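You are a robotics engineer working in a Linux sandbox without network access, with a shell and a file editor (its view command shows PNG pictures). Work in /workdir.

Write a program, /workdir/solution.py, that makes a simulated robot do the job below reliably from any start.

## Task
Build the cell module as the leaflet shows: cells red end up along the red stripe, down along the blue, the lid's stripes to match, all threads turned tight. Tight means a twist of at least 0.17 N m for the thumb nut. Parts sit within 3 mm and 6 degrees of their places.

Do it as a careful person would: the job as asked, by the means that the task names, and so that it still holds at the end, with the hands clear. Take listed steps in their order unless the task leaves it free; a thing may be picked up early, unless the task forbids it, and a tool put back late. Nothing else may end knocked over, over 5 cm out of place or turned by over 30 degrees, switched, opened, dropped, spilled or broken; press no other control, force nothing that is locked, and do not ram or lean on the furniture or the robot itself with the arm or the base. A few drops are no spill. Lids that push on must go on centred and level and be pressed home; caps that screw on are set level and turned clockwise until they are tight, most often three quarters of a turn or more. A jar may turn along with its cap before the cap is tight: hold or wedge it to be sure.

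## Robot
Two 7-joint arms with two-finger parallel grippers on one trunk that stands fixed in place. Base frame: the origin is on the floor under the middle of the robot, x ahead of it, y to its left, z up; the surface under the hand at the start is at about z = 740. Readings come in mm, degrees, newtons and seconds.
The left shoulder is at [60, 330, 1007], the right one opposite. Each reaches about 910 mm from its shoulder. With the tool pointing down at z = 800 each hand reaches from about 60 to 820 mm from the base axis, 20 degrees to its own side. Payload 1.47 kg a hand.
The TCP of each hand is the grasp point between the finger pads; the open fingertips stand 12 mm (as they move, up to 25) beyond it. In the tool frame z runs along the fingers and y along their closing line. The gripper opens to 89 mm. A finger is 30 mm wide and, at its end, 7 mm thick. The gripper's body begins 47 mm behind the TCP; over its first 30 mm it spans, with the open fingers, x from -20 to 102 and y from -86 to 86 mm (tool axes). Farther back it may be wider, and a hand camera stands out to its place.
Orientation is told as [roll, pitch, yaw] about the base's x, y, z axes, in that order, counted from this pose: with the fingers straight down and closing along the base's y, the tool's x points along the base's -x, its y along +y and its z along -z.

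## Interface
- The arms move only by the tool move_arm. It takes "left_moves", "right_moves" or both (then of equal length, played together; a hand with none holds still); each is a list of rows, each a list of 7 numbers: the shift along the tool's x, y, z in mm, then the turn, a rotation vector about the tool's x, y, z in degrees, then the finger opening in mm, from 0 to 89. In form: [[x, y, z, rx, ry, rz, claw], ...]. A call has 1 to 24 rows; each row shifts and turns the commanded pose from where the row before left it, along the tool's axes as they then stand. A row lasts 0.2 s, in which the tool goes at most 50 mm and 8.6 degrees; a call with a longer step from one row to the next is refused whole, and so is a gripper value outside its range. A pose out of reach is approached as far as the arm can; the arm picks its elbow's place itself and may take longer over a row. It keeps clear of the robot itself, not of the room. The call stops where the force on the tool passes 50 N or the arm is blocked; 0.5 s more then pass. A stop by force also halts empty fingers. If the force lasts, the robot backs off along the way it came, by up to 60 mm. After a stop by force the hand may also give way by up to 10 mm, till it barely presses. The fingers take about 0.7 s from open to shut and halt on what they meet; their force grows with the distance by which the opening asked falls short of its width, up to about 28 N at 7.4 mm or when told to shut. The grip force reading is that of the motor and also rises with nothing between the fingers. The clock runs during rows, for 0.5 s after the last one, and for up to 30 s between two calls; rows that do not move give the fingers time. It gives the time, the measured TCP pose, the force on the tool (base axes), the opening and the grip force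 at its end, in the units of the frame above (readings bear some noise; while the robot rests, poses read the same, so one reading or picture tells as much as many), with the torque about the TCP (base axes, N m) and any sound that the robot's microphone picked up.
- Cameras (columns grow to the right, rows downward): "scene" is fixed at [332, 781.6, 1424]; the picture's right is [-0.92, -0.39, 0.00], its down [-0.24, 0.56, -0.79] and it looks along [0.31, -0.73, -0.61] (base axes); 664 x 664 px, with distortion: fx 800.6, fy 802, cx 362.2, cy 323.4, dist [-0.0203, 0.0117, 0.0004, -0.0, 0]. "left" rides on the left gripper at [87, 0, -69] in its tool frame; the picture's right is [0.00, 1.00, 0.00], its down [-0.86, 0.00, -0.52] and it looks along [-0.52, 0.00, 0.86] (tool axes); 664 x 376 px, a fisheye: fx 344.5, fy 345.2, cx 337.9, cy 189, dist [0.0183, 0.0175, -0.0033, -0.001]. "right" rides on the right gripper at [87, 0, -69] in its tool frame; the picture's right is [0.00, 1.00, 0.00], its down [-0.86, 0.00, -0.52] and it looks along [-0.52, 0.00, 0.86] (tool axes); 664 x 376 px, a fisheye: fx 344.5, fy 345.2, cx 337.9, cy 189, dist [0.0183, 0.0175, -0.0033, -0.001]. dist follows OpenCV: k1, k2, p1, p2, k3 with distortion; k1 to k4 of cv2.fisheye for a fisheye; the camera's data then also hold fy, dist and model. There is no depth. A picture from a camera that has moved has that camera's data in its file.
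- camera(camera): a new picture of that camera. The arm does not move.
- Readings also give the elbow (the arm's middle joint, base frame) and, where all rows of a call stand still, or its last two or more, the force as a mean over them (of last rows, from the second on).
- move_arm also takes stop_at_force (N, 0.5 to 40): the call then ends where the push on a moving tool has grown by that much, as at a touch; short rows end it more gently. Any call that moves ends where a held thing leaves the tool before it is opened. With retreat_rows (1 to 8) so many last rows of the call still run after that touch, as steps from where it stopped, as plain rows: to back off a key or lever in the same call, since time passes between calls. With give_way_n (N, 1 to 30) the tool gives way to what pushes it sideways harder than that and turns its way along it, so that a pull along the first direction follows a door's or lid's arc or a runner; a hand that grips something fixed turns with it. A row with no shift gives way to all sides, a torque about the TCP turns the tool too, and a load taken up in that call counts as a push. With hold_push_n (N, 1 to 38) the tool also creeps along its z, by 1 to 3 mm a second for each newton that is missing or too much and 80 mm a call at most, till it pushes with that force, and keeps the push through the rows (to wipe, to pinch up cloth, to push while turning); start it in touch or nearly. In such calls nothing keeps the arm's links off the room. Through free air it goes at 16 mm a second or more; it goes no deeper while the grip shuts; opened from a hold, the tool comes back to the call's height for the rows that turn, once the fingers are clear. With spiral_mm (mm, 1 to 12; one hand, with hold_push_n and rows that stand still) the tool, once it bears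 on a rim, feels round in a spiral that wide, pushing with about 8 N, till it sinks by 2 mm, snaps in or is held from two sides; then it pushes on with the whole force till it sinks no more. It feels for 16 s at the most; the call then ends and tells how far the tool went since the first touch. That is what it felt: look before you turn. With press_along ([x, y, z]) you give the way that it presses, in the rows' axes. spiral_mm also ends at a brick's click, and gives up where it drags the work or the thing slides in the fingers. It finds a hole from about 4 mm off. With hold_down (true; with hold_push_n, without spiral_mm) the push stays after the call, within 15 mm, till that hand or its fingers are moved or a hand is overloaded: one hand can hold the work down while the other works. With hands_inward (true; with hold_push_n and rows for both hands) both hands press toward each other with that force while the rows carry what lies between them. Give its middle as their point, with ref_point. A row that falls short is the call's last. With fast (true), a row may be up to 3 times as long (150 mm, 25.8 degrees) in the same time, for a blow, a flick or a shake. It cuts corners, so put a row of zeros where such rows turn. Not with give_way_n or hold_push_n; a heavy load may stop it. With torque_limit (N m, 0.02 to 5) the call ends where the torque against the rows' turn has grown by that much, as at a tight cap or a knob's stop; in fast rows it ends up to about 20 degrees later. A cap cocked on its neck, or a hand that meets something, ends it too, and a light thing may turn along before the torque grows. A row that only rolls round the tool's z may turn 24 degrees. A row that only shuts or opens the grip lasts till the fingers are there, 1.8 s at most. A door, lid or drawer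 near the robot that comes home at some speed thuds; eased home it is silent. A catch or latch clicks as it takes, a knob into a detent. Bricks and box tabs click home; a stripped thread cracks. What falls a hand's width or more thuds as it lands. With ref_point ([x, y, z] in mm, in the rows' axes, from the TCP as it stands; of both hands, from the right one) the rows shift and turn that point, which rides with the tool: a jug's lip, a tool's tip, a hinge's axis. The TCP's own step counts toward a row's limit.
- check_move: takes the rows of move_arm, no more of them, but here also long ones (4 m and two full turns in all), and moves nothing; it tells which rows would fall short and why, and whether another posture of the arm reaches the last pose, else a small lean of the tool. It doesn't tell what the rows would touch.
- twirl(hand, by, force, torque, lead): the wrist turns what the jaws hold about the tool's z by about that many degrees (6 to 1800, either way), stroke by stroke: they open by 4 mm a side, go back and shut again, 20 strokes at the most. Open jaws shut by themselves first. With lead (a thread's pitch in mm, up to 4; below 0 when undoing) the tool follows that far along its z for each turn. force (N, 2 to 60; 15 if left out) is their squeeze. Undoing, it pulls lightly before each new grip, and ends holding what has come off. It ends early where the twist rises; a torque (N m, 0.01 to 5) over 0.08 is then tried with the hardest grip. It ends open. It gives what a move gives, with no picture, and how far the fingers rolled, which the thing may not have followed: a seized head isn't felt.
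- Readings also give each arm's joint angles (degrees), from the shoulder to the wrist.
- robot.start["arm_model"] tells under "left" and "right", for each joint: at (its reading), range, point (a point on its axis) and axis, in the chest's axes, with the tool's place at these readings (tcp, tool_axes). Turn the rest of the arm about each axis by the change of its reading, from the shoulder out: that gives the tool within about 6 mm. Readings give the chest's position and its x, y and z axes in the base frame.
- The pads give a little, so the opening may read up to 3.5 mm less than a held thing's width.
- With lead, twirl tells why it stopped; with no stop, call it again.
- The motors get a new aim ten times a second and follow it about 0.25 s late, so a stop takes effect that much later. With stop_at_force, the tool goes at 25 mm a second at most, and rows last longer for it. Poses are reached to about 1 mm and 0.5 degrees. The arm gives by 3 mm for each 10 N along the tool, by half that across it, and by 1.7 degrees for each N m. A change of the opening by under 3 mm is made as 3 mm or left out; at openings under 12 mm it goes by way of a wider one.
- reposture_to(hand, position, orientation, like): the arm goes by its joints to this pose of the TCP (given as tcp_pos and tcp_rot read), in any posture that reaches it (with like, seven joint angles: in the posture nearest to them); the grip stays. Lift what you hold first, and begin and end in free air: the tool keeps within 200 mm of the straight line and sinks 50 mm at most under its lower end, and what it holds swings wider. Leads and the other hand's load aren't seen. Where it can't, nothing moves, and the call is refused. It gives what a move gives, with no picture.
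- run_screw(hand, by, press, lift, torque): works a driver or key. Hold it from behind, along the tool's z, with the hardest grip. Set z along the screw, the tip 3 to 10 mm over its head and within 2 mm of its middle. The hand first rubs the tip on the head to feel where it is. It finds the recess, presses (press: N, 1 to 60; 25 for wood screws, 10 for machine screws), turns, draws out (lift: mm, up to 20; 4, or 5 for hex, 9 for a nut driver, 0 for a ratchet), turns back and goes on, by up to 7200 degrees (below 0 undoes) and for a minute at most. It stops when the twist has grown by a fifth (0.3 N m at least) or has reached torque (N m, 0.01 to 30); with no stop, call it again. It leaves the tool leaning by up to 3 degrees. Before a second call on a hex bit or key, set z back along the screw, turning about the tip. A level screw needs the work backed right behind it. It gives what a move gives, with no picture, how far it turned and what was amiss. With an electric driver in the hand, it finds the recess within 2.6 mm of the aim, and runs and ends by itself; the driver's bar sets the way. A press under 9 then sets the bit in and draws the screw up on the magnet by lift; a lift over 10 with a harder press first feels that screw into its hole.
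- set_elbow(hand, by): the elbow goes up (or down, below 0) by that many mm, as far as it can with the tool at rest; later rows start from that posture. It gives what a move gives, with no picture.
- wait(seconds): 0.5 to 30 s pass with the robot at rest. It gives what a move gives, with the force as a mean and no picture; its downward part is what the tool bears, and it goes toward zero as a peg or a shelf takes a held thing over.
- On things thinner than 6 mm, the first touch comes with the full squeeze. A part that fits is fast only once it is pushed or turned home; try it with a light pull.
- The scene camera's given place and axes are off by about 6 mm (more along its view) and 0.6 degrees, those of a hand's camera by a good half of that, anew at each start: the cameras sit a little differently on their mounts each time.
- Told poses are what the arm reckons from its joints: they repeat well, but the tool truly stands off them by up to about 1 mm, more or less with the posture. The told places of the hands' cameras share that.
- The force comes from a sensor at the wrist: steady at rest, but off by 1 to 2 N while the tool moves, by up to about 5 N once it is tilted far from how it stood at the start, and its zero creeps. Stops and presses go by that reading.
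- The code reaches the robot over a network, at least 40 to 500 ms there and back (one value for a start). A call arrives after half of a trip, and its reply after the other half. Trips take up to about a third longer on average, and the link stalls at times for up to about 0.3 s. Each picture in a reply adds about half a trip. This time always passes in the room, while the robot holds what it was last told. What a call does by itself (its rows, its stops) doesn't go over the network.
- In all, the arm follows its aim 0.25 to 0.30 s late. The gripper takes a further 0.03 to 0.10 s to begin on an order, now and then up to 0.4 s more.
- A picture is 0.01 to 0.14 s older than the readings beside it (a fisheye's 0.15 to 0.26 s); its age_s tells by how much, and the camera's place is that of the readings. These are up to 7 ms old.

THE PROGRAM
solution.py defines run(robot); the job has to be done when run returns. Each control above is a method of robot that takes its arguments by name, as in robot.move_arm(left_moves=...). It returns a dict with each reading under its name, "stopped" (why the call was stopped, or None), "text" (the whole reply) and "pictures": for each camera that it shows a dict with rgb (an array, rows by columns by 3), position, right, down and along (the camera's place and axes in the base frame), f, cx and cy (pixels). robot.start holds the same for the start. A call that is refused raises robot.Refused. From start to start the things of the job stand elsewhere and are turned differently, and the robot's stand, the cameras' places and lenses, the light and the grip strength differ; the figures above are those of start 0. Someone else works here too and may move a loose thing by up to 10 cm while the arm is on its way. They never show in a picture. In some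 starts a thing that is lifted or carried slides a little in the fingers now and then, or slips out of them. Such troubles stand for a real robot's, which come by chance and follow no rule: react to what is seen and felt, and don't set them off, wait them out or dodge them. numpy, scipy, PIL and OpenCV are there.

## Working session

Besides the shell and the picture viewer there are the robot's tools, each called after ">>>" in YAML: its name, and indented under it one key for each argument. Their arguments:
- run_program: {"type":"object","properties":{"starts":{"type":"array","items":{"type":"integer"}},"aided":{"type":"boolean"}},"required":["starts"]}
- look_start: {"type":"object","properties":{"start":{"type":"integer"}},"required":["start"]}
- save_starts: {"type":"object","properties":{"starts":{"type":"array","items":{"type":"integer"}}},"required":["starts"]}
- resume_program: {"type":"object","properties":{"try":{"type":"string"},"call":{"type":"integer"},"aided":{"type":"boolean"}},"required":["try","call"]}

Start 0 reads:
time: 0.0
left_tcp_pos: [384.9, 257.0, 1059.5]
left_tcp_rot: [0.2, -0.1, 0.4]
left_ft_force: [0.0, 0.0, 0.0]
left_wrist_torque: [0.0, 0.0, 0.0]
left_gripper_width: 88.9
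left_finger_force: 0.1
left_joint angles: [81.2, -48.4, -45.2, 126.2, -32.3, 92.0, -133.4]
left_elbow: [67.1, 527.9, 1229.0]
right_tcp_pos: [453.2, -93.7, 999.5]
right_tcp_rot: [0.0, 0.0, 0.0]
right_ft_force: [0.0, 0.0, 0.0]
right_wrist_torque: [0.0, 0.0, 0.0]
right_gripper_width: 88.9
right_finger_force: 0.0
right_joint angles: [25.2, -3.2, 5.6, 115.1, 0.3, 68.1, -149.3]
right_elbow: [90.2, -310.1, 1302.0]
chest position: [0.0, -0.2, 1007.0]
chest axes: [[1.0, 0.0004, 0.0], [-0.0004, 1.0, 0.0], [0.0, 0.0, 1.0]]
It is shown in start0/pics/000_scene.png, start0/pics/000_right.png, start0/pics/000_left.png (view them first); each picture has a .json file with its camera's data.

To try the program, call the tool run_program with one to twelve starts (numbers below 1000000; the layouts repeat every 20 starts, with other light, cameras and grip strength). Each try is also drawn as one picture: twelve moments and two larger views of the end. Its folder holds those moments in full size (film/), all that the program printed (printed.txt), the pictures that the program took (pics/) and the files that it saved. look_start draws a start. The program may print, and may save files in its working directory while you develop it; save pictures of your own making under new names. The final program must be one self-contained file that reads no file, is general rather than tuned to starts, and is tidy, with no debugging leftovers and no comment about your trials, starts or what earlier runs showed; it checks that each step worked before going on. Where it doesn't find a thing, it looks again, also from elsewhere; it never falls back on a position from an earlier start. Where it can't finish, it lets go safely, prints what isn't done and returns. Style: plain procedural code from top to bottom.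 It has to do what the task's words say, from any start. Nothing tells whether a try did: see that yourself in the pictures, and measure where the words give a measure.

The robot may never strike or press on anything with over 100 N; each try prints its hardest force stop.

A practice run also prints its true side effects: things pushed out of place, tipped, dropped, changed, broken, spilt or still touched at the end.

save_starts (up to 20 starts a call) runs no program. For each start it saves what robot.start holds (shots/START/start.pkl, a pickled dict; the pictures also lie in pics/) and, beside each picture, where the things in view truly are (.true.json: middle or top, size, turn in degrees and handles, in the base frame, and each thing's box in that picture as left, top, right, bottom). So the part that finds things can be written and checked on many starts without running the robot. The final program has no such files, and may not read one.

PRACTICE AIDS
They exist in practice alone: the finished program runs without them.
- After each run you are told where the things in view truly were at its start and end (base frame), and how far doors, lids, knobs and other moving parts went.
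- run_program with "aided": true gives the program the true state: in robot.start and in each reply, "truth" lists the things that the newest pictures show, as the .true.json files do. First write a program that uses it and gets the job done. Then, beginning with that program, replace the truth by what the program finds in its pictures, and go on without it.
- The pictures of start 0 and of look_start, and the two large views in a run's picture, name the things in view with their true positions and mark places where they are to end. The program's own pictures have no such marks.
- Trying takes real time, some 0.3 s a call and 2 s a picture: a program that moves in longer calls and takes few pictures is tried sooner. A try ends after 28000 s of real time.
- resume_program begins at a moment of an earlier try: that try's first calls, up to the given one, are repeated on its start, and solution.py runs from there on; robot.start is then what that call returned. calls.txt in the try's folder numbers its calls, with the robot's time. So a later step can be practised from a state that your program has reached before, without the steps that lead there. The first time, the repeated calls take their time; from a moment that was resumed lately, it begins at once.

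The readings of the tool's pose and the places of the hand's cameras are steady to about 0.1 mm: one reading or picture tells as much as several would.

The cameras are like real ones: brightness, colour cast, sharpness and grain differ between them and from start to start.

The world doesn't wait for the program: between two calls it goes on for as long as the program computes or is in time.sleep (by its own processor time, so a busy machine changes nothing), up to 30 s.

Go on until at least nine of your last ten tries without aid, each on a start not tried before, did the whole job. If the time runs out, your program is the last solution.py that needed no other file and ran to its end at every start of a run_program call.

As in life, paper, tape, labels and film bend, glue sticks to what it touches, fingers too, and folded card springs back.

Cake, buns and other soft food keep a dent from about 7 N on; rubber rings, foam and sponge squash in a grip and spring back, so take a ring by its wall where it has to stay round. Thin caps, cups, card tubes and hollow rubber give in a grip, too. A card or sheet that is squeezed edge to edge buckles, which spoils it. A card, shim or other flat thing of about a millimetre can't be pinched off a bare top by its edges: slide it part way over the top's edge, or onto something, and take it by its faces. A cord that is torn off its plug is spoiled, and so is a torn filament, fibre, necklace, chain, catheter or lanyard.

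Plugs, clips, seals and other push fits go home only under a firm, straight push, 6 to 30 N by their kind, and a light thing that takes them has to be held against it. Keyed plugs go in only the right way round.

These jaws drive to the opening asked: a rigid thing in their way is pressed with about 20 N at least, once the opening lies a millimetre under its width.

```bash
cd /workdir && ls -laR . | head -50 && cat start0/pics/*.json
```

```text
.:
total 16
drwxr-xr-x  4 agent agent 4096 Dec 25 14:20 .
drwxr-xr-x 22 root  root  4096 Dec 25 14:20 ..
drwxr-xr-x  2 agent agent 4096 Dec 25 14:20 pics
drwxr-xr-x  3 agent agent 4096 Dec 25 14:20 start0

./pics:
total 8
drwxr-xr-x 2 agent agent 4096 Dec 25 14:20 .
drwxr-xr-x 4 agent agent 4096 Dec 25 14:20 ..

./start0:
total 12
drwxr-xr-x 3 agent agent 4096 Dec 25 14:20 .
drwxr-xr-x 4 agent agent 4096 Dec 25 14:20 ..
drwxr-xr-x 2 agent agent 4096 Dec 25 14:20 pics

./start0/pics:
total 1328
drwxr-xr-x 2 agent agent   4096 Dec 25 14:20 .
drwxr-xr-x 3 agent agent   4096 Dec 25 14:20 ..
-rw-r--r-- 1 agent agent    269 Jan  1  1970 000_left.json
-rw-r--r-- 1 agent agent 338092 Jan  1  1970 000_left.png
-rw-r--r-- 1 agent agent    270 Jan  1  1970 000_right.json
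-rw-r--r-- 1 agent agent 361596 Jan  1  1970 000_right.png
-rw-r--r-- 1 agent agent    272 Jan  1  1970 000_scene.json
-rw-r--r-- 1 agent agent 630940 Jan  1  1970 000_scene.png
{"position": [297.2, 255.8, 1128.2], "right": [-0.0069, 1.0, 0.0038], "down": [0.8558, 0.0039, 0.5173], "along": [0.5173, 0.0068, -0.8558], "f": 344.5, "cx": 337.9, "cy": 189.0, "fy": 345.2, "dist": [0.0183, 0.0175, -0.0033, -0.001], "model": "fisheye", "age_s": 0.196}{"position": [367.0, -94.4, 1068.6], "right": [-0.0016, 1.0, -0.0009], "down": [0.8566, 0.0019, 0.5161], "along": [0.5161, 0.0001, -0.8566], "f": 344.5, "cx": 337.9, "cy": 189.0, "fy": 345.2, "dist": [0.0183, 0.0175, -0.0033, -0.001], "model": "fisheye", "age_s": 0.166}{"position": [332.0, 781.6, 1424.0], "right": [-0.9199, -0.3921, 0.0], "down": [-0.2394, 0.5617, -0.7919], "along": [0.3105, -0.7285, -0.6106], "f": 800.6, "cx": 362.2, "cy": 323.4, "fy": 802.0, "dist": [-0.0203, 0.0117, 0.0004, -0.0, 0], "model": "radial", "age_s": 0.07}
```

View /workdir/start0/pics/000_scene.png

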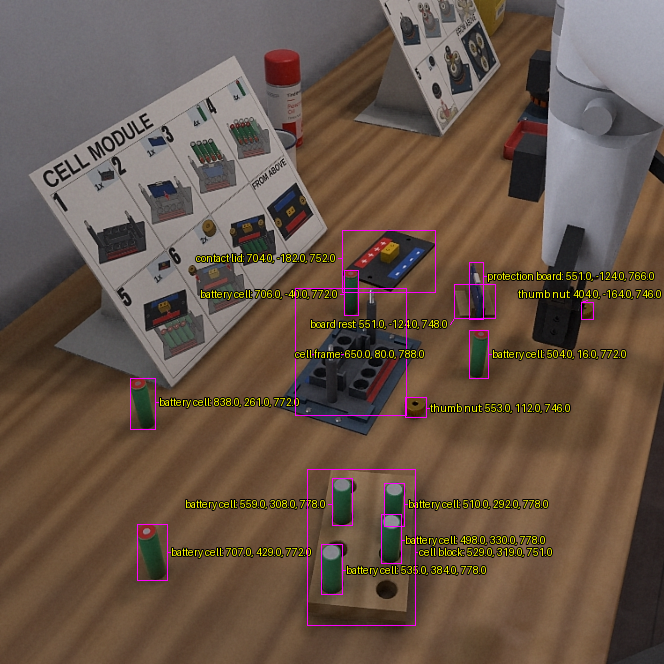

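View /workdir/start0/pics/000_right.png

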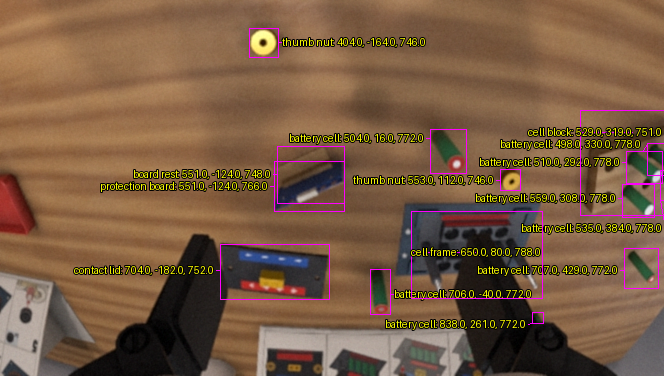

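View /workdir/start0/pics/000_left.png

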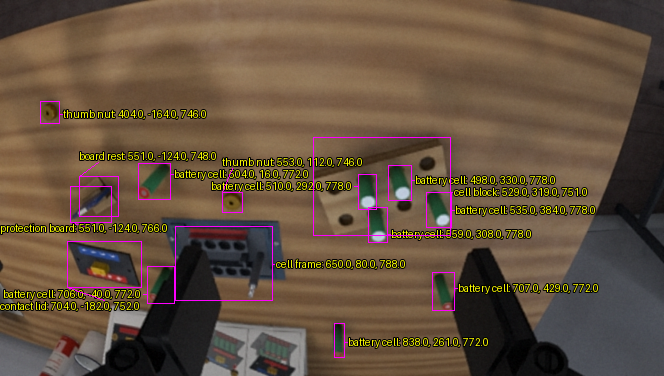

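>>> save_starts:
  starts: [0,1,2,3,4,5,6,7,8,9,10,11,12,13,14,15,16,17,18,19]

```text
shots/0: start.pkl, pics/000_scene.true.json, pics/000_right.true.json, pics/000_left.true.json
shots/1: start.pkl, pics/000_scene.true.json, pics/000_right.true.json, pics/000_left.true.json
shots/2: start.pkl, pics/000_scene.true.json, pics/000_right.true.json, pics/000_left.true.json
shots/3: start.pkl, pics/000_scene.true.json, pics/000_right.true.json, pics/000_left.true.json
shots/4: start.pkl, pics/000_scene.true.json, pics/000_right.true.json, pics/000_left.true.json
shots/5: start.pkl, pics/000_scene.true.json, pics/000_right.true.json, pics/000_left.true.json
shots/6: start.pkl, pics/000_scene.true.json, pics/000_right.true.json, pics/000_left.true.json
shots/7: start.pkl, pics/000_scene.true.json, pics/000_right.true.json, pics/000_left.true.json
shots/8: start.pkl, pics/000_scene.true.json, pics/000_right.true.json, pics/000_left.true.json
shots/9: start.pkl, pics/000_scene.true.json, pics/000_right.true.json, pics/000_left.true.json
shots/10: start.pkl, pics/000_scene.true.json, pics/000_right.true.json, pics/000_left.true.json
shots/11: start.pkl, pics/000_scene.true.json, pics/000_right.true.json, pics/000_left.true.json
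shots/12: start.pkl, pics/000_scene.true.json, pics/000_right.true.json, pics/000_left.true.json
shots/13: start.pkl, pics/000_scene.true.json, pics/000_right.true.json, pics/000_left.true.json
shots/14: start.pkl, pics/000_scene.true.json, pics/000_right.true.json, pics/000_left.true.json
shots/15: start.pkl, pics/000_scene.true.json, pics/000_right.true.json, pics/000_left.true.json
shots/16: start.pkl, pics/000_scene.true.json, pics/000_right.true.json, pics/000_left.true.json
shots/17: start.pkl, pics/000_scene.true.json, pics/000_right.true.json, pics/000_left.true.json
shots/18: start.pkl, pics/000_scene.true.json, pics/000_right.true.json, pics/000_left.true.json
shots/19: start.pkl, pics/000_scene.true.json, pics/000_right.true.json, pics/000_left.true.json
```

```bash
cd /workdir && ls -R shots | head -40; nproc; free -g; python3 -c "import cv2, scipy, numpy; print(cv2.__version__, scipy.__version__, numpy.__version__)"; python3 --version; pip list 2>/dev/null
```

```text
shots:
0
1
10
11
12
13
14
15
16
17
18
19
2
3
4
5
6
7
8
9

shots/0:
pics
start.pkl

shots/0/pics:
000_left.json
000_left.png
000_left.true.json
000_right.json
000_right.png
000_right.true.json
000_scene.json
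000_scene.png
000_scene.true.json

shots/1:
pics
start.pkl
2
               total        used        free      shared  buff/cache   available
Mem:               3           0           3           0           0           3
Swap:              0           0           0
4.12.0 1.16.1 2.3.5
Python 3.13.15
```

```bash
cd /workdir && cat shots/0/pics/000_scene.true.json; echo; python3 -c "
import pickle
d=pickle.load(open('shots/0/start.pkl','rb'))
for k,v in d.items():
    if k=='pictures':
        for c,p in v.items(): print(c,{a:(b.shape if a=='rgb' else b) for a,b in p.items()})
    else: print(k,v)
"
```

```text
{"time_s": 0.0, "things": [{"name": "battery cell", "centre": [707.0, 429.0, 772.0], "size": [18.0, 18.0, 65.0], "yaw": 73.0, "tilt": 0, "foot_top_z": [740.0, 805.0], "box": [137, 524, 167, 580]}, {"name": "battery cell", "centre": [498.0, 330.0, 778.0], "size": [18.0, 18.0, 65.0], "yaw": -72.0, "tilt": 180, "foot_top_z": [746.0, 811.0], "box": [381, 514, 401, 563]}, {"name": "battery cell", "centre": [510.0, 292.0, 778.0], "size": [18.0, 18.0, 65.0], "yaw": -72.0, "tilt": 180, "foot_top_z": [746.0, 811.0], "box": [384, 483, 404, 526]}, {"name": "battery cell", "centre": [504.0, 16.0, 772.0], "size": [18.0, 18.0, 65.0], "yaw": 2.0, "tilt": 0, "foot_top_z": [740.0, 805.0], "box": [469, 330, 488, 378]}, {"name": "battery cell", "centre": [535.0, 384.0, 778.0], "size": [18.0, 18.0, 65.0], "yaw": -72.0, "tilt": 180, "foot_top_z": [746.0, 811.0], "box": [321, 544, 342, 594]}, {"name": "battery cell", "centre": [838.0, 261.0, 772.0], "size": [18.0, 18.0, 65.0], "yaw": 108.0, "tilt": 0, "foot_top_z": [740.0, 805.0], "box": [130, 378, 155, 429]}, {"name": "battery cell", "centre": [559.0, 308.0, 778.0], "size": [18.0, 18.0, 65.0], "yaw": -72.0, "tilt": 180, "foot_top_z":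 [746.0, 811.0], "box": [332, 478, 352, 525]}, {"name": "battery cell", "centre": [706.0, -40.0, 772.0], "size": [18.0, 18.0, 65.0], "yaw": -164.0, "tilt": 0, "foot_top_z": [740.0, 805.0], "box": [344, 270, 358, 315]}, {"name": "protection board", "centre": [551.0, -124.0, 766.0], "size": [78.0, 6.0, 42.0], "yaw": -64.0, "tilt": 0, "foot_top_z": [745.0, 787.0], "box": [469, 262, 483, 319]}, {"name": "contact lid", "centre": [704.0, -182.0, 752.0], "size": [144.0, 84.0, 23.0], "yaw": 83.0, "tilt": 0, "foot_top_z": [740.0, 763.0], "box": [342, 230, 435, 292]}, {"name": "thumb nut", "centre": [404.0, -164.0, 746.0], "size": [24.0, 24.0, 13.0], "yaw": -31.0, "tilt": 0, "foot_top_z": [740.0, 753.0], "box": [581, 302, 593, 319]}, {"name": "thumb nut", "centre": [553.0, 112.0, 746.0], "size": [24.0, 24.0, 13.0], "yaw": -117.0, "tilt": 0, "foot_top_z": [740.0, 753.0], "box": [405, 397, 426, 417]}, {"name": "board rest", "centre": [551.0, -124.0, 748.0], "size": [60.0, 50.0, 17.0], "yaw": -64.0, "tilt": 0, "foot_top_z": [740.0, 757.0], "box": [454, 284, 495, 318]}, {"name": "cell block", "centre": [529.0, 319.0, 751.0], "size": [164.0, 92.0, 22.0], "yaw": -72.0, "tilt": 0, "foot_top_z": [740.0, 762.0], "box": [307, 469, 415, 625]}, {"name": "cell frame", "centre": [650.0, 80.0, 788.0], "size": [144.0, 94.0, 90.0], "yaw": -90.0, "tilt": 0, "foot_top_z": [743.0, 833.0], "box": [295, 288, 406, 415]}]}
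stopped None
text time: 0.0
left_tcp_pos: [384.9, 257.0, 1059.5]
left_tcp_rot: [0.2, -0.1, 0.4]
left_ft_force: [0.0, 0.0, 0.0]
left_wrist_torque: [0.0, 0.0, 0.0]
left_gripper_width: 88.9
left_finger_force: 0.1
left_joint angles: [81.2, -48.4, -45.2, 126.2, -32.3, 92.0, -133.4]
left_elbow: [67.1, 527.9, 1229.0]
right_tcp_pos: [453.2, -93.7, 999.5]
right_tcp_rot: [0.0, 0.0, 0.0]
right_ft_force: [0.0, 0.0, 0.0]
right_wrist_torque: [0.0, 0.0, 0.0]
right_gripper_width: 88.9
right_finger_force: 0.0
right_joint angles: [25.2, -3.2, 5.6, 115.1, 0.3, 68.1, -149.3]
right_elbow: [90.2, -310.1, 1302.0]
chest position: [0.0, -0.2, 1007.0]
chest axes: [[1.0, 0.0004, 0.0], [-0.0004, 1.0, 0.0], [0.0, 0.0, 1.0]]
time 0.0
left_tcp_pos [384.9, 257.0, 1059.5]
left_tcp_rot [0.2, -0.1, 0.4]
left_ft_force [0.0, 0.0, 0.0]
left_wrist_torque [0.0, 0.0, 0.0]
left_gripper_width 88.9
left_finger_force 0.1
left_joint angles [81.2, -48.4, -45.2, 126.2, -32.3, 92.0, -133.4]
left_elbow [67.1, 527.9, 1229.0]
right_tcp_pos [453.2, -93.7, 999.5]
right_tcp_rot [0.0, 0.0, 0.0]
right_ft_force [0.0, 0.0, 0.0]
right_wrist_torque [0.0, 0.0, 0.0]
right_gripper_width 88.9
right_finger_force 0.0
right_joint angles [25.2, -3.2, 5.6, 115.1, 0.3, 68.1, -149.3]
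right_elbow [90.2, -310.1, 1302.0]
chest position [0.0, -0.2, 1007.0]
chest axes [[1.0, 0.0004, 0.0], [-0.0004, 1.0, 0.0], [0.0, 0.0, 1.0]]
scene {'position': array([ 332. ,  781.6, 1424. ]), 'right': array([-0.9199, -0.3921,  0.    ]), 'down': array([-0.2394,  0.5617, -0.7919]), 'along': array([ 0.3105, -0.7285, -0.6106]), 'f': 800.6, 'cx': 362.2, 'cy': 323.4, 'fy': 802.0, 'dist': array([-0.0203,  0.0117,  0.0004, -0.    ,  0.    ]), 'model': 'radial', 'age_s': 0.07, 'rgb': (664, 664, 3)}
right {'position': array([ 367. ,  -94.4, 1068.6]), 'right': array([-1.6e-03,  1.0e+00, -9.0e-04]), 'down': array([0.8566, 0.0019, 0.5161]), 'along': array([ 5.161e-01,  1.000e-04, -8.566e-01]), 'f': 344.5, 'cx': 337.9, 'cy': 189.0, 'fy': 345.2, 'dist': array([ 0.0183,  0.0175, -0.0033, -0.001 ]), 'model': 'fisheye', 'age_s': 0.166, 'rgb': (376, 664, 3)}
left {'position': array([ 297.2,  255.8, 1128.2]), 'right': array([-0.0069,  1.    ,  0.0038]), 'down': array([0.8558, 0.0039, 0.5173]), 'along': array([ 0.5173,  0.0068, -0.8558]), 'f': 344.5, 'cx': 337.9, 'cy': 189.0, 'fy': 345.2, 'dist': array([ 0.0183,  0.0175, -0.0033, -0.001 ]), 'model': 'fisheye', 'age_s': 0.196, 'rgb': (376, 664, 3)}
arm_model {'left': {'at': [81.22, -48.4, -45.21, 126.16, -32.29, 92.03, -133.42], 'range': [[-175.0, 175.0], [-116.0, 118.0], [-175.0, 175.0], [-3.0, 181.0], [-175.0, 175.0], [-95.0, 178.0], [-175.0, 175.0]], 'point': [[60.0, 330.0, 0.0], [60.0, 330.0, 0.0], [26.6, 546.5, 194.5], [67.1, 527.9, 222.2], [332.1, 310.8, 299.3], [332.1, 310.8, 299.3], [384.8, 256.3, 202.2]], 'axis': [[0.0, 0.0, -1.0], [0.9883, 0.1526, 0.0], [0.1141, -0.739, -0.664], [0.6243, 0.5732, -0.5307], [-0.6913, 0.7218, -0.0335], [0.7221, 0.6917, 0.0037], [-0.0013, -0.004, 1.0]], 'slides': [False, False, False, False, False, False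, False], 'tcp': [385.0, 256.9, 52.4], 'tool_axes': [[-1.0, -0.006, -0.0013], [-0.006, 1.0, 0.004], [0.0013, 0.004, -1.0]]}, 'right': {'at': [25.21, -3.2, 5.65, 115.13, 0.33, 68.08, -149.3], 'range': [[-175.0, 175.0], [-116.0, 118.0], [-175.0, 175.0], [-3.0, 181.0], [-175.0, 175.0], [-95.0, 178.0], [-175.0, 175.0]], 'point': [[60.0, -330.0, 0.0], [60.0, -330.0, 0.0], [45.2, -337.0, 292.5], [90.2, -310.1, 295.5], [387.9, -132.6, 239.4], [387.9, -132.6, 239.4], [453.3, -93.8, 142.4]], 'axis': [[0.0, 0.0, 1.0], [-0.4259, 0.9048, 0.0], [-0.0506, -0.0238, 0.9984], [-0.5127, 0.8585, -0.0055], [0.7974, 0.4738, -0.3736], [-0.5109, 0.8596, -0.0002], [-0.0003, -0.0004, -1.0]], 'slides': [False, False, False, False, False, False, False], 'tcp': [453.2, -93.9, -7.4], 'tool_axes': [[-1.0, -0.0004, 0.0003], [-0.0004, 1.0, -0.0004], [-0.0003, -0.0004, -1.0]]}}
```

```bash
cd /workdir && mkdir -p v && python3 -c "
import cv2,numpy as np
for g in range(5):
    ims=[cv2.imread(f'shots/{i}/pics/000_scene.png') for i in range(g*4,g*4+4)]
    for i,im in enumerate(ims): cv2.putText(im,str(g*4+i),(5,25),0,0.9,(0,255,255),2)
    cv2.imwrite(f'v/scenes{g}.png',np.vstack([np.hstack(ims[:2]),np.hstack(ims[2:])]))
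"
```

```text
(no output)
```

View /workdir/v/scenes0.png

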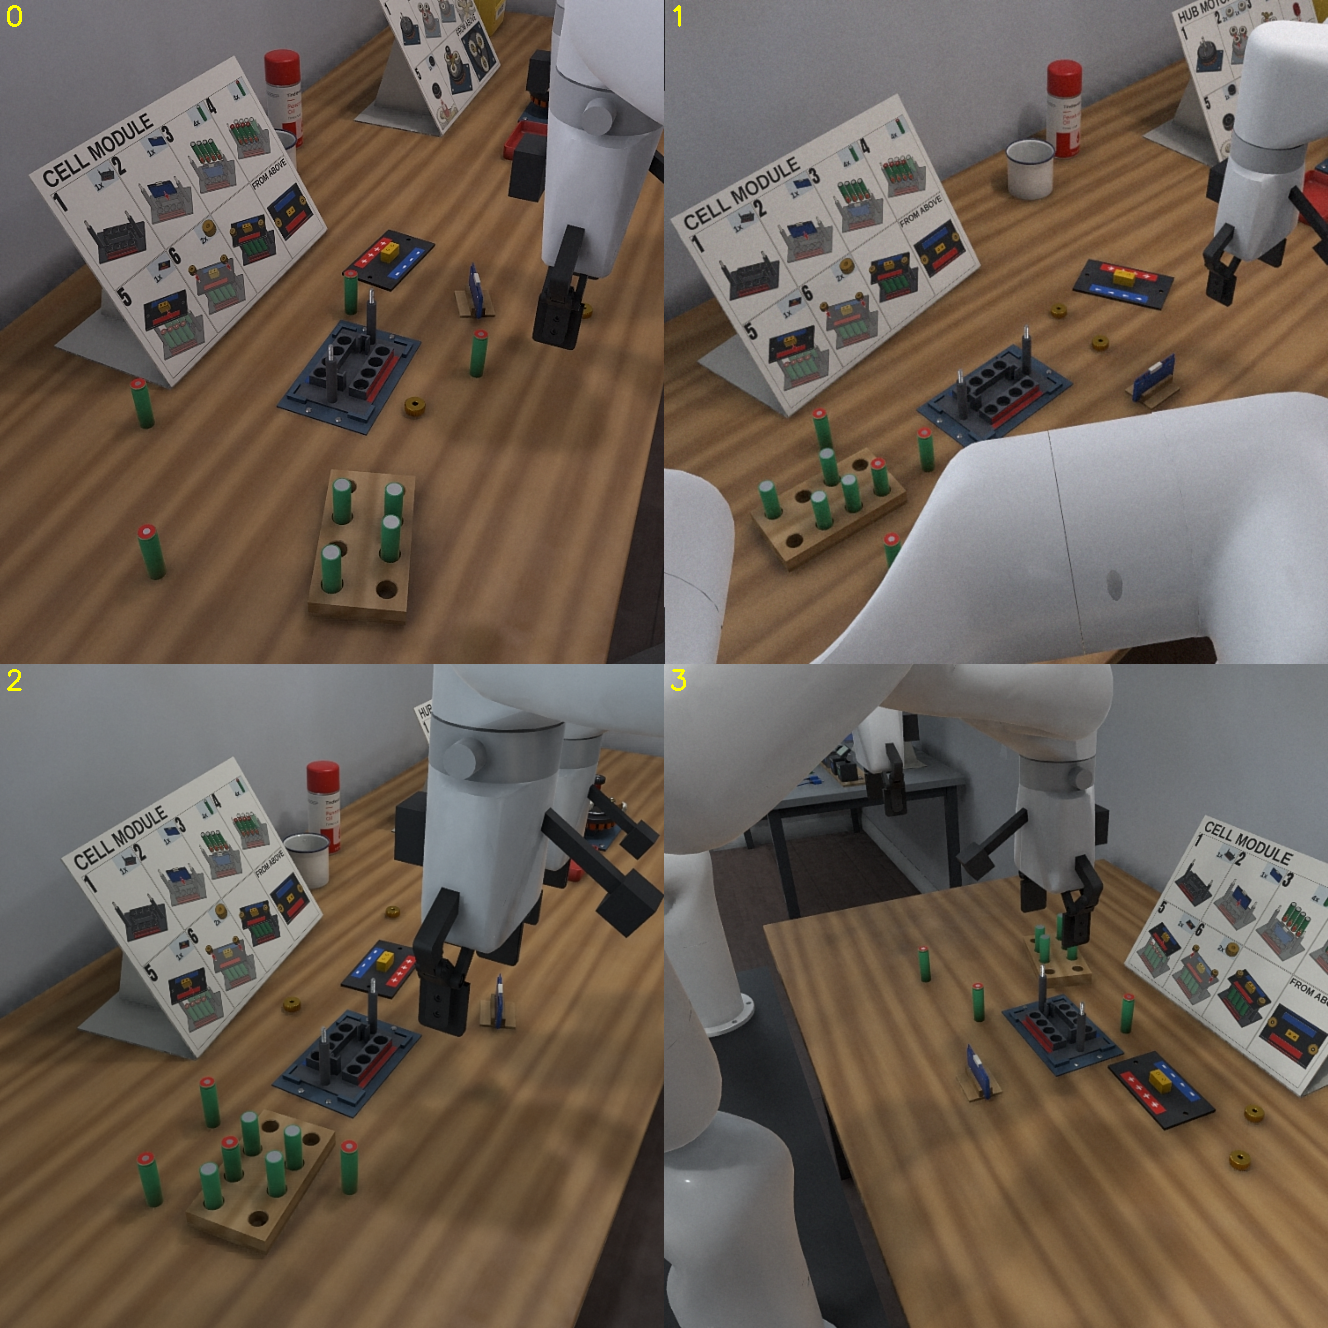

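View /workdir/v/scenes1.png

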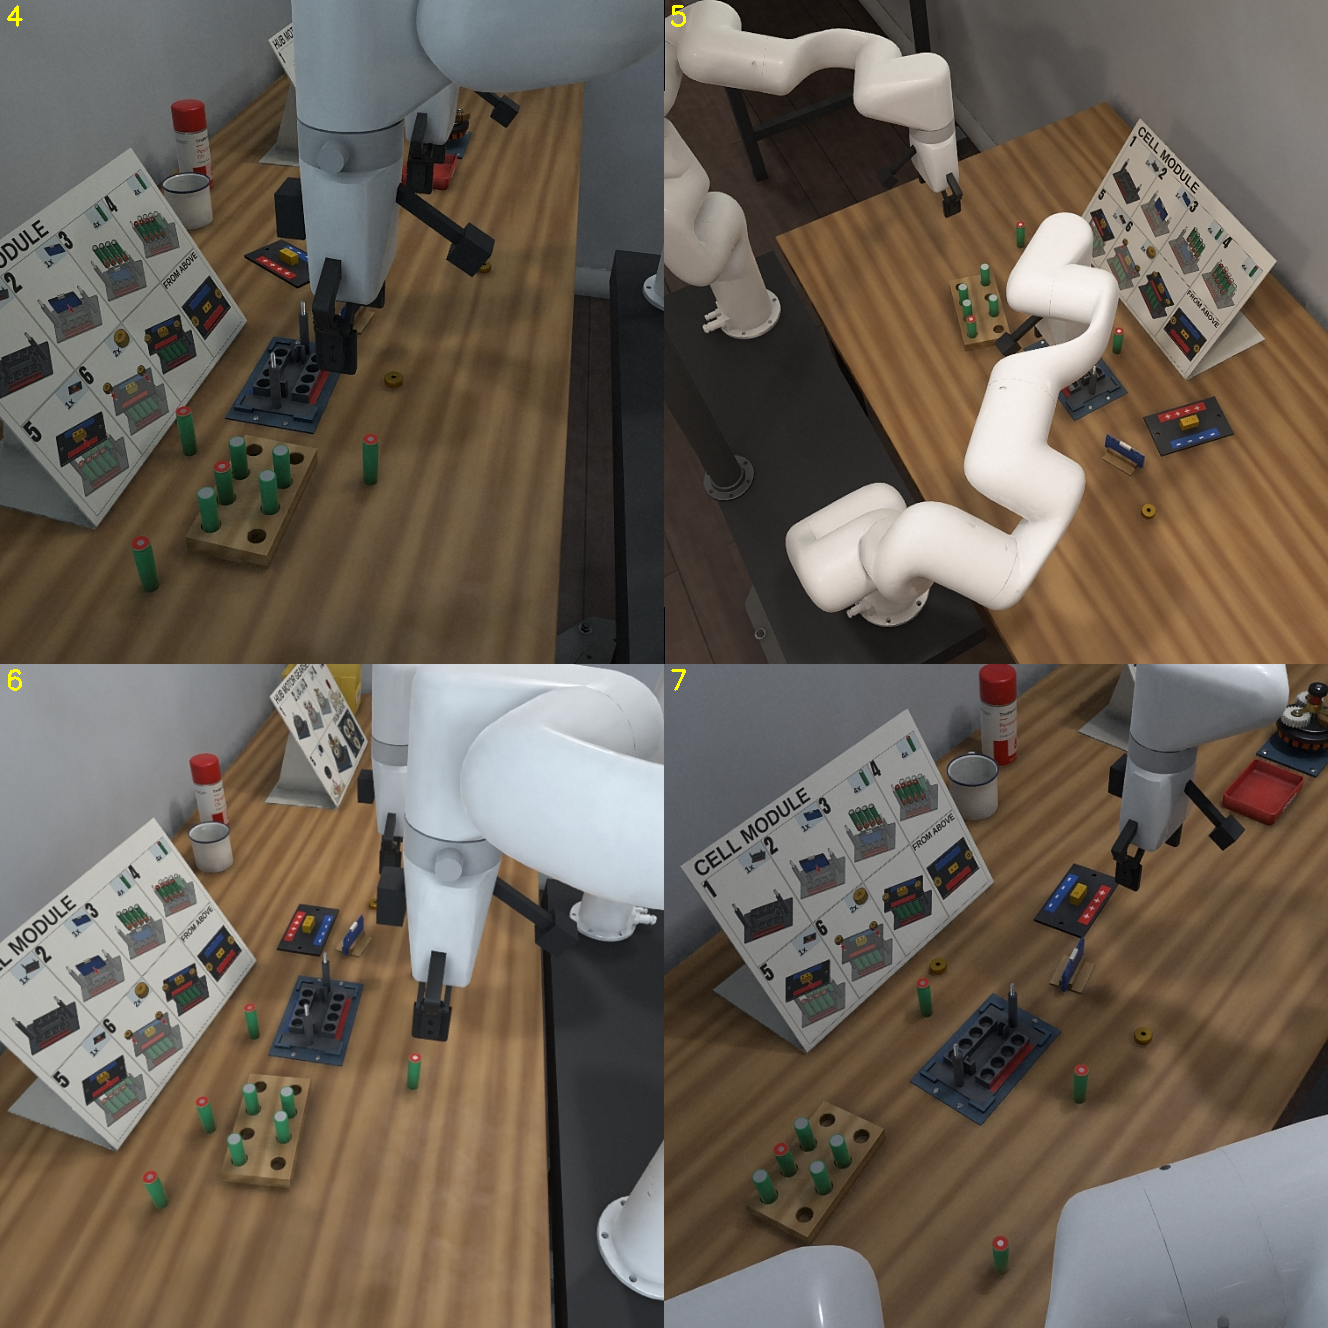

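```bash
cd /workdir && python3 -c "
import json,pickle,numpy as np
for s in range(20):
    T={}
    seen=[]
    for c in ['scene','left','right']:
        for t in json.load(open(f'shots/{s}/pics/000_{c}.true.json'))['things']:
            k=(t['name'],tuple(t['centre']))
            if k not in T: T[k]=t
    d=pickle.load(open(f'shots/{s}/start.pkl','rb'))
    print('START',s,'L',d['left_tcp_pos'],d['left_tcp_rot'],'R',d['right_tcp_pos'],d['right_tcp_rot'],'cam',d['pictures']['scene']['position'], 'chest', d['chest position'])
    line=''
    for k in sorted(T):
        t=T[k]
        c=[int(x) for x in t['centre']]
        if t['name']=='battery cell': line+=' c%s%s'%('R' if t['tilt']<90 else 'g',c)
        elif t['name']=='thumb nut': line+=' nut%s'%c
        else: line+=' %s%s y%d'%(t['name'].replace(' ','_'),c,t['yaw'])
    print(line.replace(', ',','))
"
```

```text
START 0 L [384.9, 257.0, 1059.5] [0.2, -0.1, 0.4] R [453.2, -93.7, 999.5] [0.0, 0.0, 0.0] cam [ 332.   781.6 1424. ] chest [0.0, -0.2, 1007.0]
 cg[498,330,778] cR[504,16,772] cg[510,292,778] cg[535,384,778] cg[559,308,778] cR[706,-40,772] cR[707,429,772] cR[838,261,772] board_rest[551,-124,748] y-64 cell_block[529,319,751] y-72 cell_frame[650,80,788] y-90 contact_lid[704,-182,752] y83 protection_board[551,-124,766] y-64 nut[404,-164,746] nut[553,112,746]
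START 1 L [324.1, 631.2, 1092.6] [0.0, 0.0, 0.0] R [433.5, -161.6, 1020.3] [0.0, 0.0, 0.0] cam [  24.9  606.6 1655.9] chest [-0.0, 0.2, 1007.1]
 cR[576,260,772] cR[669,204,778] cR[672,129,772] cg[674,244,778] cg[679,283,778] cg[725,238,778] cg[735,317,778] cR[793,201,772] board_rest[552,-181,748] y-94 cell_frame[700,-20,788] y-90 contact_lid[735,-337,752] y24 protection_board[552,-181,766] y-94 nut[665,-200,746] nut[760,-212,746]
START 2 L [400.6, 232.2, 1094.4] [0.0, 0.0, 0.0] R [452.0, -98.5, 1001.1] [0.0, 0.0, 0.0] cam [ 250.8  641.9 1379. ] chest [0.0, 0.1, 1007.0]
 cR[539,169,772] cg[594,224,778] cg[599,184,778] cg[641,270,778] cR[646,230,778] cg[651,190,778] cR[710,287,772] cR[731,163,772] board_rest[518,-211,748] y-68 cell_block[622,207,751] y-83 cell_frame[650,-20,788] y-90 contact_lid[715,-239,752] y-85 protection_board[518,-211,766] y-68 nut[781,-79,746] nut[786,-399,746]
START 3 L [374.6, 271.6, 1075.7] [0.0, 0.0, 0.0] R [445.8, -123.6, 1032.0] [0.0, 0.1, -0.1] cam [ 124.  -699.8 1353.4] chest [-0.1, -0.0, 1006.9]
 cR[413,281,772] cR[449,123,772] cg[619,212,778] cg[630,251,778] cR[646,-14,772] cg[670,199,778] cR[680,237,778] cg[691,276,778] board_rest[383,-30,748] y-94 cell_block[650,225,751] y-105 cell_frame[550,30,788] y-90 contact_lid[608,-153,752] y-92 protection_board[383,-30,766] y-94 nut[611,-313,746] nut[686,-259,746]
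START 4 L [439.0, 304.2, 1044.0] [0.1, 0.0, 0.0] R [450.5, -109.3, 1011.3] [0.0, -0.1, 0.0] cam [ 301.9  815.9 1400.3] chest [-0.1, 0.1, 1007.0]
 cR[452,183,772] cg[542,231,778] cg[543,271,778] cg[594,230,778] cR[595,270,778] cg[596,310,778] cR[635,381,772] cR[678,190,772] board_rest[557,-134,748] y-98 cell_block[569,250,751] y-91 cell_frame[600,30,788] y-90 contact_lid[708,-278,752] y148 protection_board[557,-134,766] y-98 nut[382,-335,746] nut[464,0,746]
START 5 L [431.9, 166.1, 1037.2] [0.1, 0.0, 0.0] R [433.7, -241.4, 1047.4] [0.0, 0.0, 0.0] cam [ -20.7 -928.6 2246.3] chest [0.0, -0.1, 1007.0]
 cR[416,43,778] cg[428,81,778] cg[439,119,778] cg[477,66,778] cg[501,142,778] cR[621,208,772] cR[646,-121,772] cR[651,131,772] board_rest[526,-323,748] y-65 cell_block[458,93,751] y-107 cell_frame[550,-120,788] y-90 contact_lid[665,-330,752] y168 protection_board[526,-323,766] y-65 nut[351,-200,746] nut[502,-434,746]
START 6 L [355.7, 296.3, 1094.3] [0.0, 0.0, 0.0] R [450.7, -105.7, 991.0] [0.0, 0.0, 0.0] cam [ 345.5  714.2 1499.2] chest [0.0, 0.1, 1006.9]
 cR[378,139,772] cg[539,275,778] cg[542,235,778] cg[587,319,778] cg[594,240,778] cR[644,87,772] cR[652,268,772] cR[673,386,772] board_rest[530,-167,748] y-104 cell_block[566,257,751] y-85 cell_frame[550,30,788] y-90 contact_lid[624,-196,752] y88 protection_board[530,-167,766] y-104 nut[400,-107,746] nut[511,-294,746]
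START 7 L [291.1, 657.9, 1071.6] [0.0, 0.0, 0.2] R [445.6, -123.9, 1007.8] [0.0, 0.0, 0.1] cam [  84.4  644.  1751. ] chest [-0.1, 0.0, 1007.0]
 cR[356,312,772] cR[410,64,772] cg[584,361,778] cg[590,322,778] cg[630,408,778] cR[635,369,778] cg[641,329,778] cR[666,68,772] board_rest[535,-110,748] y-77 cell_frame[550,80,788] y-90 contact_lid[614,-246,752] y-82 protection_board[535,-110,766] y-77 nut[391,-68,746] nut[703,-5,746]
START 8 L [357.1, 294.5, 1094.3] [0.0, 0.0, 0.0] R [458.6, -63.0, 986.4] [0.0, 0.0, 0.0] cam [ 334.   548.3 1597.2] chest [0.1, 0.1, 1007.0]
 cR[459,208,778] cg[473,245,778] cg[488,282,778] cg[522,226,778] cR[536,263,778] cg[551,300,778] cR[648,359,772] cR[715,-8,772] board_rest[512,-119,748] y-93 cell_block[505,254,751] y-112 cell_frame[600,30,788] y-90 contact_lid[686,-247,752] y177 protection_board[512,-119,766] y-93 nut[481,40,746] nut[577,-314,746]
START 9 L [438.8, 147.3, 1020.5] [0.0, 0.0, 0.1] R [409.3, -216.1, 1063.6] [0.0, 0.0, 0.1] cam [ 159.  -759.9 1398.8] chest [0.1, 0.0, 1006.8]
 cR[466,220,772] cR[528,35,778] cg[531,75,778] cg[533,115,778] cg[583,72,778] cg[588,152,778] cR[594,217,772] cR[673,-165,772] board_rest[414,-229,748] y-106 cell_block[558,94,751] y-94 cell_frame[550,-120,788] y-90 contact_lid[655,-331,752] y70 protection_board[414,-229,766] y-106 nut[455,-378,746] nut[657,-205,746]
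START 10 L [379.6, 265.3, 1087.1] [0.2, -0.1, 0.0] R [444.7, -128.9, 1041.0] [0.0, 0.0, 0.0] cam [ 494.5 -756.2 1399.1] chest [0.0, -0.1, 1007.1]
 cR[368,237,772] cR[387,191,772] cg[529,301,778] cg[531,261,778] cg[579,344,778] cg[583,264,778] cR[641,120,772] cR[772,244,772] board_rest[390,-30,748] y-114 cell_block[556,282,751] y-87 cell_frame[550,30,788] y-90 contact_lid[653,-264,752] y85 protection_board[390,-30,766] y-114 nut[388,-286,746] nut[452,-226,746]
START 11 L [415.2, 204.1, 1075.2] [-0.1, -0.1, 0.0] R [449.7, -108.6, 1045.9] [0.0, 0.0, 0.0] cam [ 298.9 1035.1 1540.9] chest [0.0, -0.1, 1007.1]
 cR[382,211,772] cR[428,129,772] cg[526,268,778] cg[532,228,778] cg[572,315,778] cg[584,236,778] cR[645,62,772] cR[662,294,772] board_rest[481,-172,748] y-104 cell_block[555,252,751] y-81 cell_frame[550,-20,788] y-90 contact_lid[604,-209,752] y-92 protection_board[481,-172,766] y-104 nut[477,-357,746] nut[705,-280,746]
START 12 L [429.7, 171.9, 1000.9] [0.0, 0.1, 0.1] R [424.8, -183.8, 1030.5] [0.0, 0.0, 0.1] cam [ 249.8 -793.8 1347.4] chest [-0.2, -0.1, 1007.2]
 cR[460,55,772] cR[484,157,772] cg[552,122,778] cg[559,162,778] cg[604,114,778] cg[616,193,778] cR[724,-64,772] cR[761,125,772] board_rest[527,-275,748] y-104 cell_block[581,138,751] y-99 cell_frame[600,-70,788] y-90 contact_lid[647,-382,752] y-3 protection_board[527,-275,766] y-104 nut[420,-270,746] nut[596,-230,746]
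START 13 L [365.2, 283.7, 1079.3] [0.1, 0.0, 0.0] R [442.1, -137.4, 1059.4] [0.0, 0.0, 0.0] cam [ 185.3 1132.4 1550.4] chest [0.1, 0.1, 1006.9]
 cR[542,29,772] cg[572,265,778] cg[577,226,778] cg[618,312,778] cg[628,232,778] cR[723,461,772] cR[748,269,772] cR[786,-9,772] board_rest[614,-176,748] y-66 cell_block[600,249,751] y-83 cell_frame[650,30,788] y-90 contact_lid[758,-203,752] y-86 protection_board[614,-176,766] y-66 nut[445,-87,746] nut[531,-226,746]
START 14 L [322.4, 632.5, 1094.3] [0.0, 0.0, 0.0] R [375.6, -110.4, 1094.0] [0.0, 0.1, 0.0] cam [ 394.1 -539.4 1654.6] chest [0.0, -0.1, 1006.9]
 cg[621,225,778] cg[622,185,778] cR[623,145,778] cR[625,344,772] cR[673,226,778] cg[673,266,778] cg[674,186,778] cR[675,72,772] board_rest[543,-270,748] y-102 cell_frame[600,-70,788] y-90 contact_lid[675,-263,752] y101 protection_board[543,-270,766] y-102 nut[410,-128,746] nut[454,-245,746]
START 15 L [381.4, 261.8, 1074.9] [0.1, -0.1, 0.1] R [380.4, -93.8, 1082.1] [0.1, 0.0, 0.0] cam [ 217.6 -664.6 1569.1] chest [-0.0, -0.2, 1007.1]
 cR[436,40,772] cR[454,296,772] cR[484,106,772] cg[539,261,778] cg[542,221,778] cg[588,305,778] cg[594,225,778] cR[694,154,772] board_rest[494,-186,748] y-100 cell_block[566,243,751] y-86 cell_frame[550,-20,788] y-90 contact_lid[627,-170,752] y14 protection_board[494,-186,766] y-100 nut[341,-51,746] nut[534,-430,746]
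START 16 L [417.6, 200.2, 1074.5] [0.0, 0.0, 0.1] R [374.8, -113.7, 1070.4] [0.0, 0.0, 0.1] cam [  92.8 -625.  1490.9] chest [-0.1, 0.1, 1006.9]
 cR[408,163,772] cR[416,234,772] cg[514,195,778] cg[514,235,778] cg[566,195,778] cg[566,275,778] cR[664,175,772] cR[692,-62,772] board_rest[397,-102,748] y-118 cell_block[540,215,751] y-90 cell_frame[550,-20,788] y-90 contact_lid[607,-285,752] y-109 protection_board[397,-102,766] y-118 nut[407,31,746] nut[486,-314,746]
START 17 L [310.4, 642.4, 1027.6] [0.0, 0.0, 0.0] R [386.4, -64.5, 1067.9] [0.0, -0.1, 0.0] cam [ 175.7  680.6 1685.5] chest [-0.1, -0.2, 1007.2]
 cR[457,328,772] cR[482,37,772] cg[702,277,778] cg[706,317,778] cg[754,272,778] cR[758,312,778] cg[761,352,778] cR[816,113,772] board_rest[569,-188,748] y-98 cell_frame[650,30,788] y-90 contact_lid[712,-216,752] y-81 protection_board[569,-188,766] y-98 nut[437,-186,746] nut[806,-214,746]
START 18 L [441.8, 138.3, 1038.9] [0.0, 0.0, 0.1] R [392.2, -245.9, 1083.6] [0.1, 0.0, 0.1] cam [ 329.9  785.  1752.8] chest [0.0, 0.0, 1007.0]
 cR[374,-180,772] cR[464,204,772] cg[510,168,778] cg[525,131,778] cg[544,225,778] cg[573,150,778] cR[697,33,772] cR[702,185,772] board_rest[461,-224,748] y-71 cell_block[542,159,751] y-69 cell_frame[550,-70,788] y-90 contact_lid[652,-283,752] y-85 protection_board[461,-224,766] y-71 nut[301,-302,746] nut[492,-464,746]
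START 19 L [393.8, 242.7, 1073.0] [0.0, -0.1, 0.0] R [381.2, -89.3, 1083.2] [0.0, 0.0, 0.0] cam [ 268.5  698.3 1555.7] chest [0.0, 0.0, 1007.0]
 cR[403,391,772] cR[436,30,772] cg[514,195,778] cg[514,235,778] cg[566,195,778] cg[566,275,778] cR[662,-56,772] cR[684,141,772] board_rest[385,-115,748] y-65 cell_block[540,215,751] y-90 cell_frame[550,-20,788] y-90 contact_lid[623,-247,752] y-104 protection_board[385,-115,766] y-65 nut[671,-107,746] nut[705,-373,746]
```

```bash
cd /workdir && python3 -c "
import cv2,numpy as np
im=cv2.imread('shots/0/pics/000_scene.png')
src=np.float32([[28,176],[236,56],[328,231],[170,386]])
dst=np.float32([[0,0],[1400,0],[1400,900],[0,900]])
o=cv2.warpPerspective(im,cv2.getPerspectiveTransform(src,dst),(1400,900),flags=cv2.INTER_CUBIC)
cv2.imwrite('v/leaf.png',o)
cv2.imwrite('v/frame.png',cv2.resize(im[220:450,260:520],None,fx=5,fy=5,interpolation=cv2.INTER_CUBIC))
"
```

```text
(no output)
```

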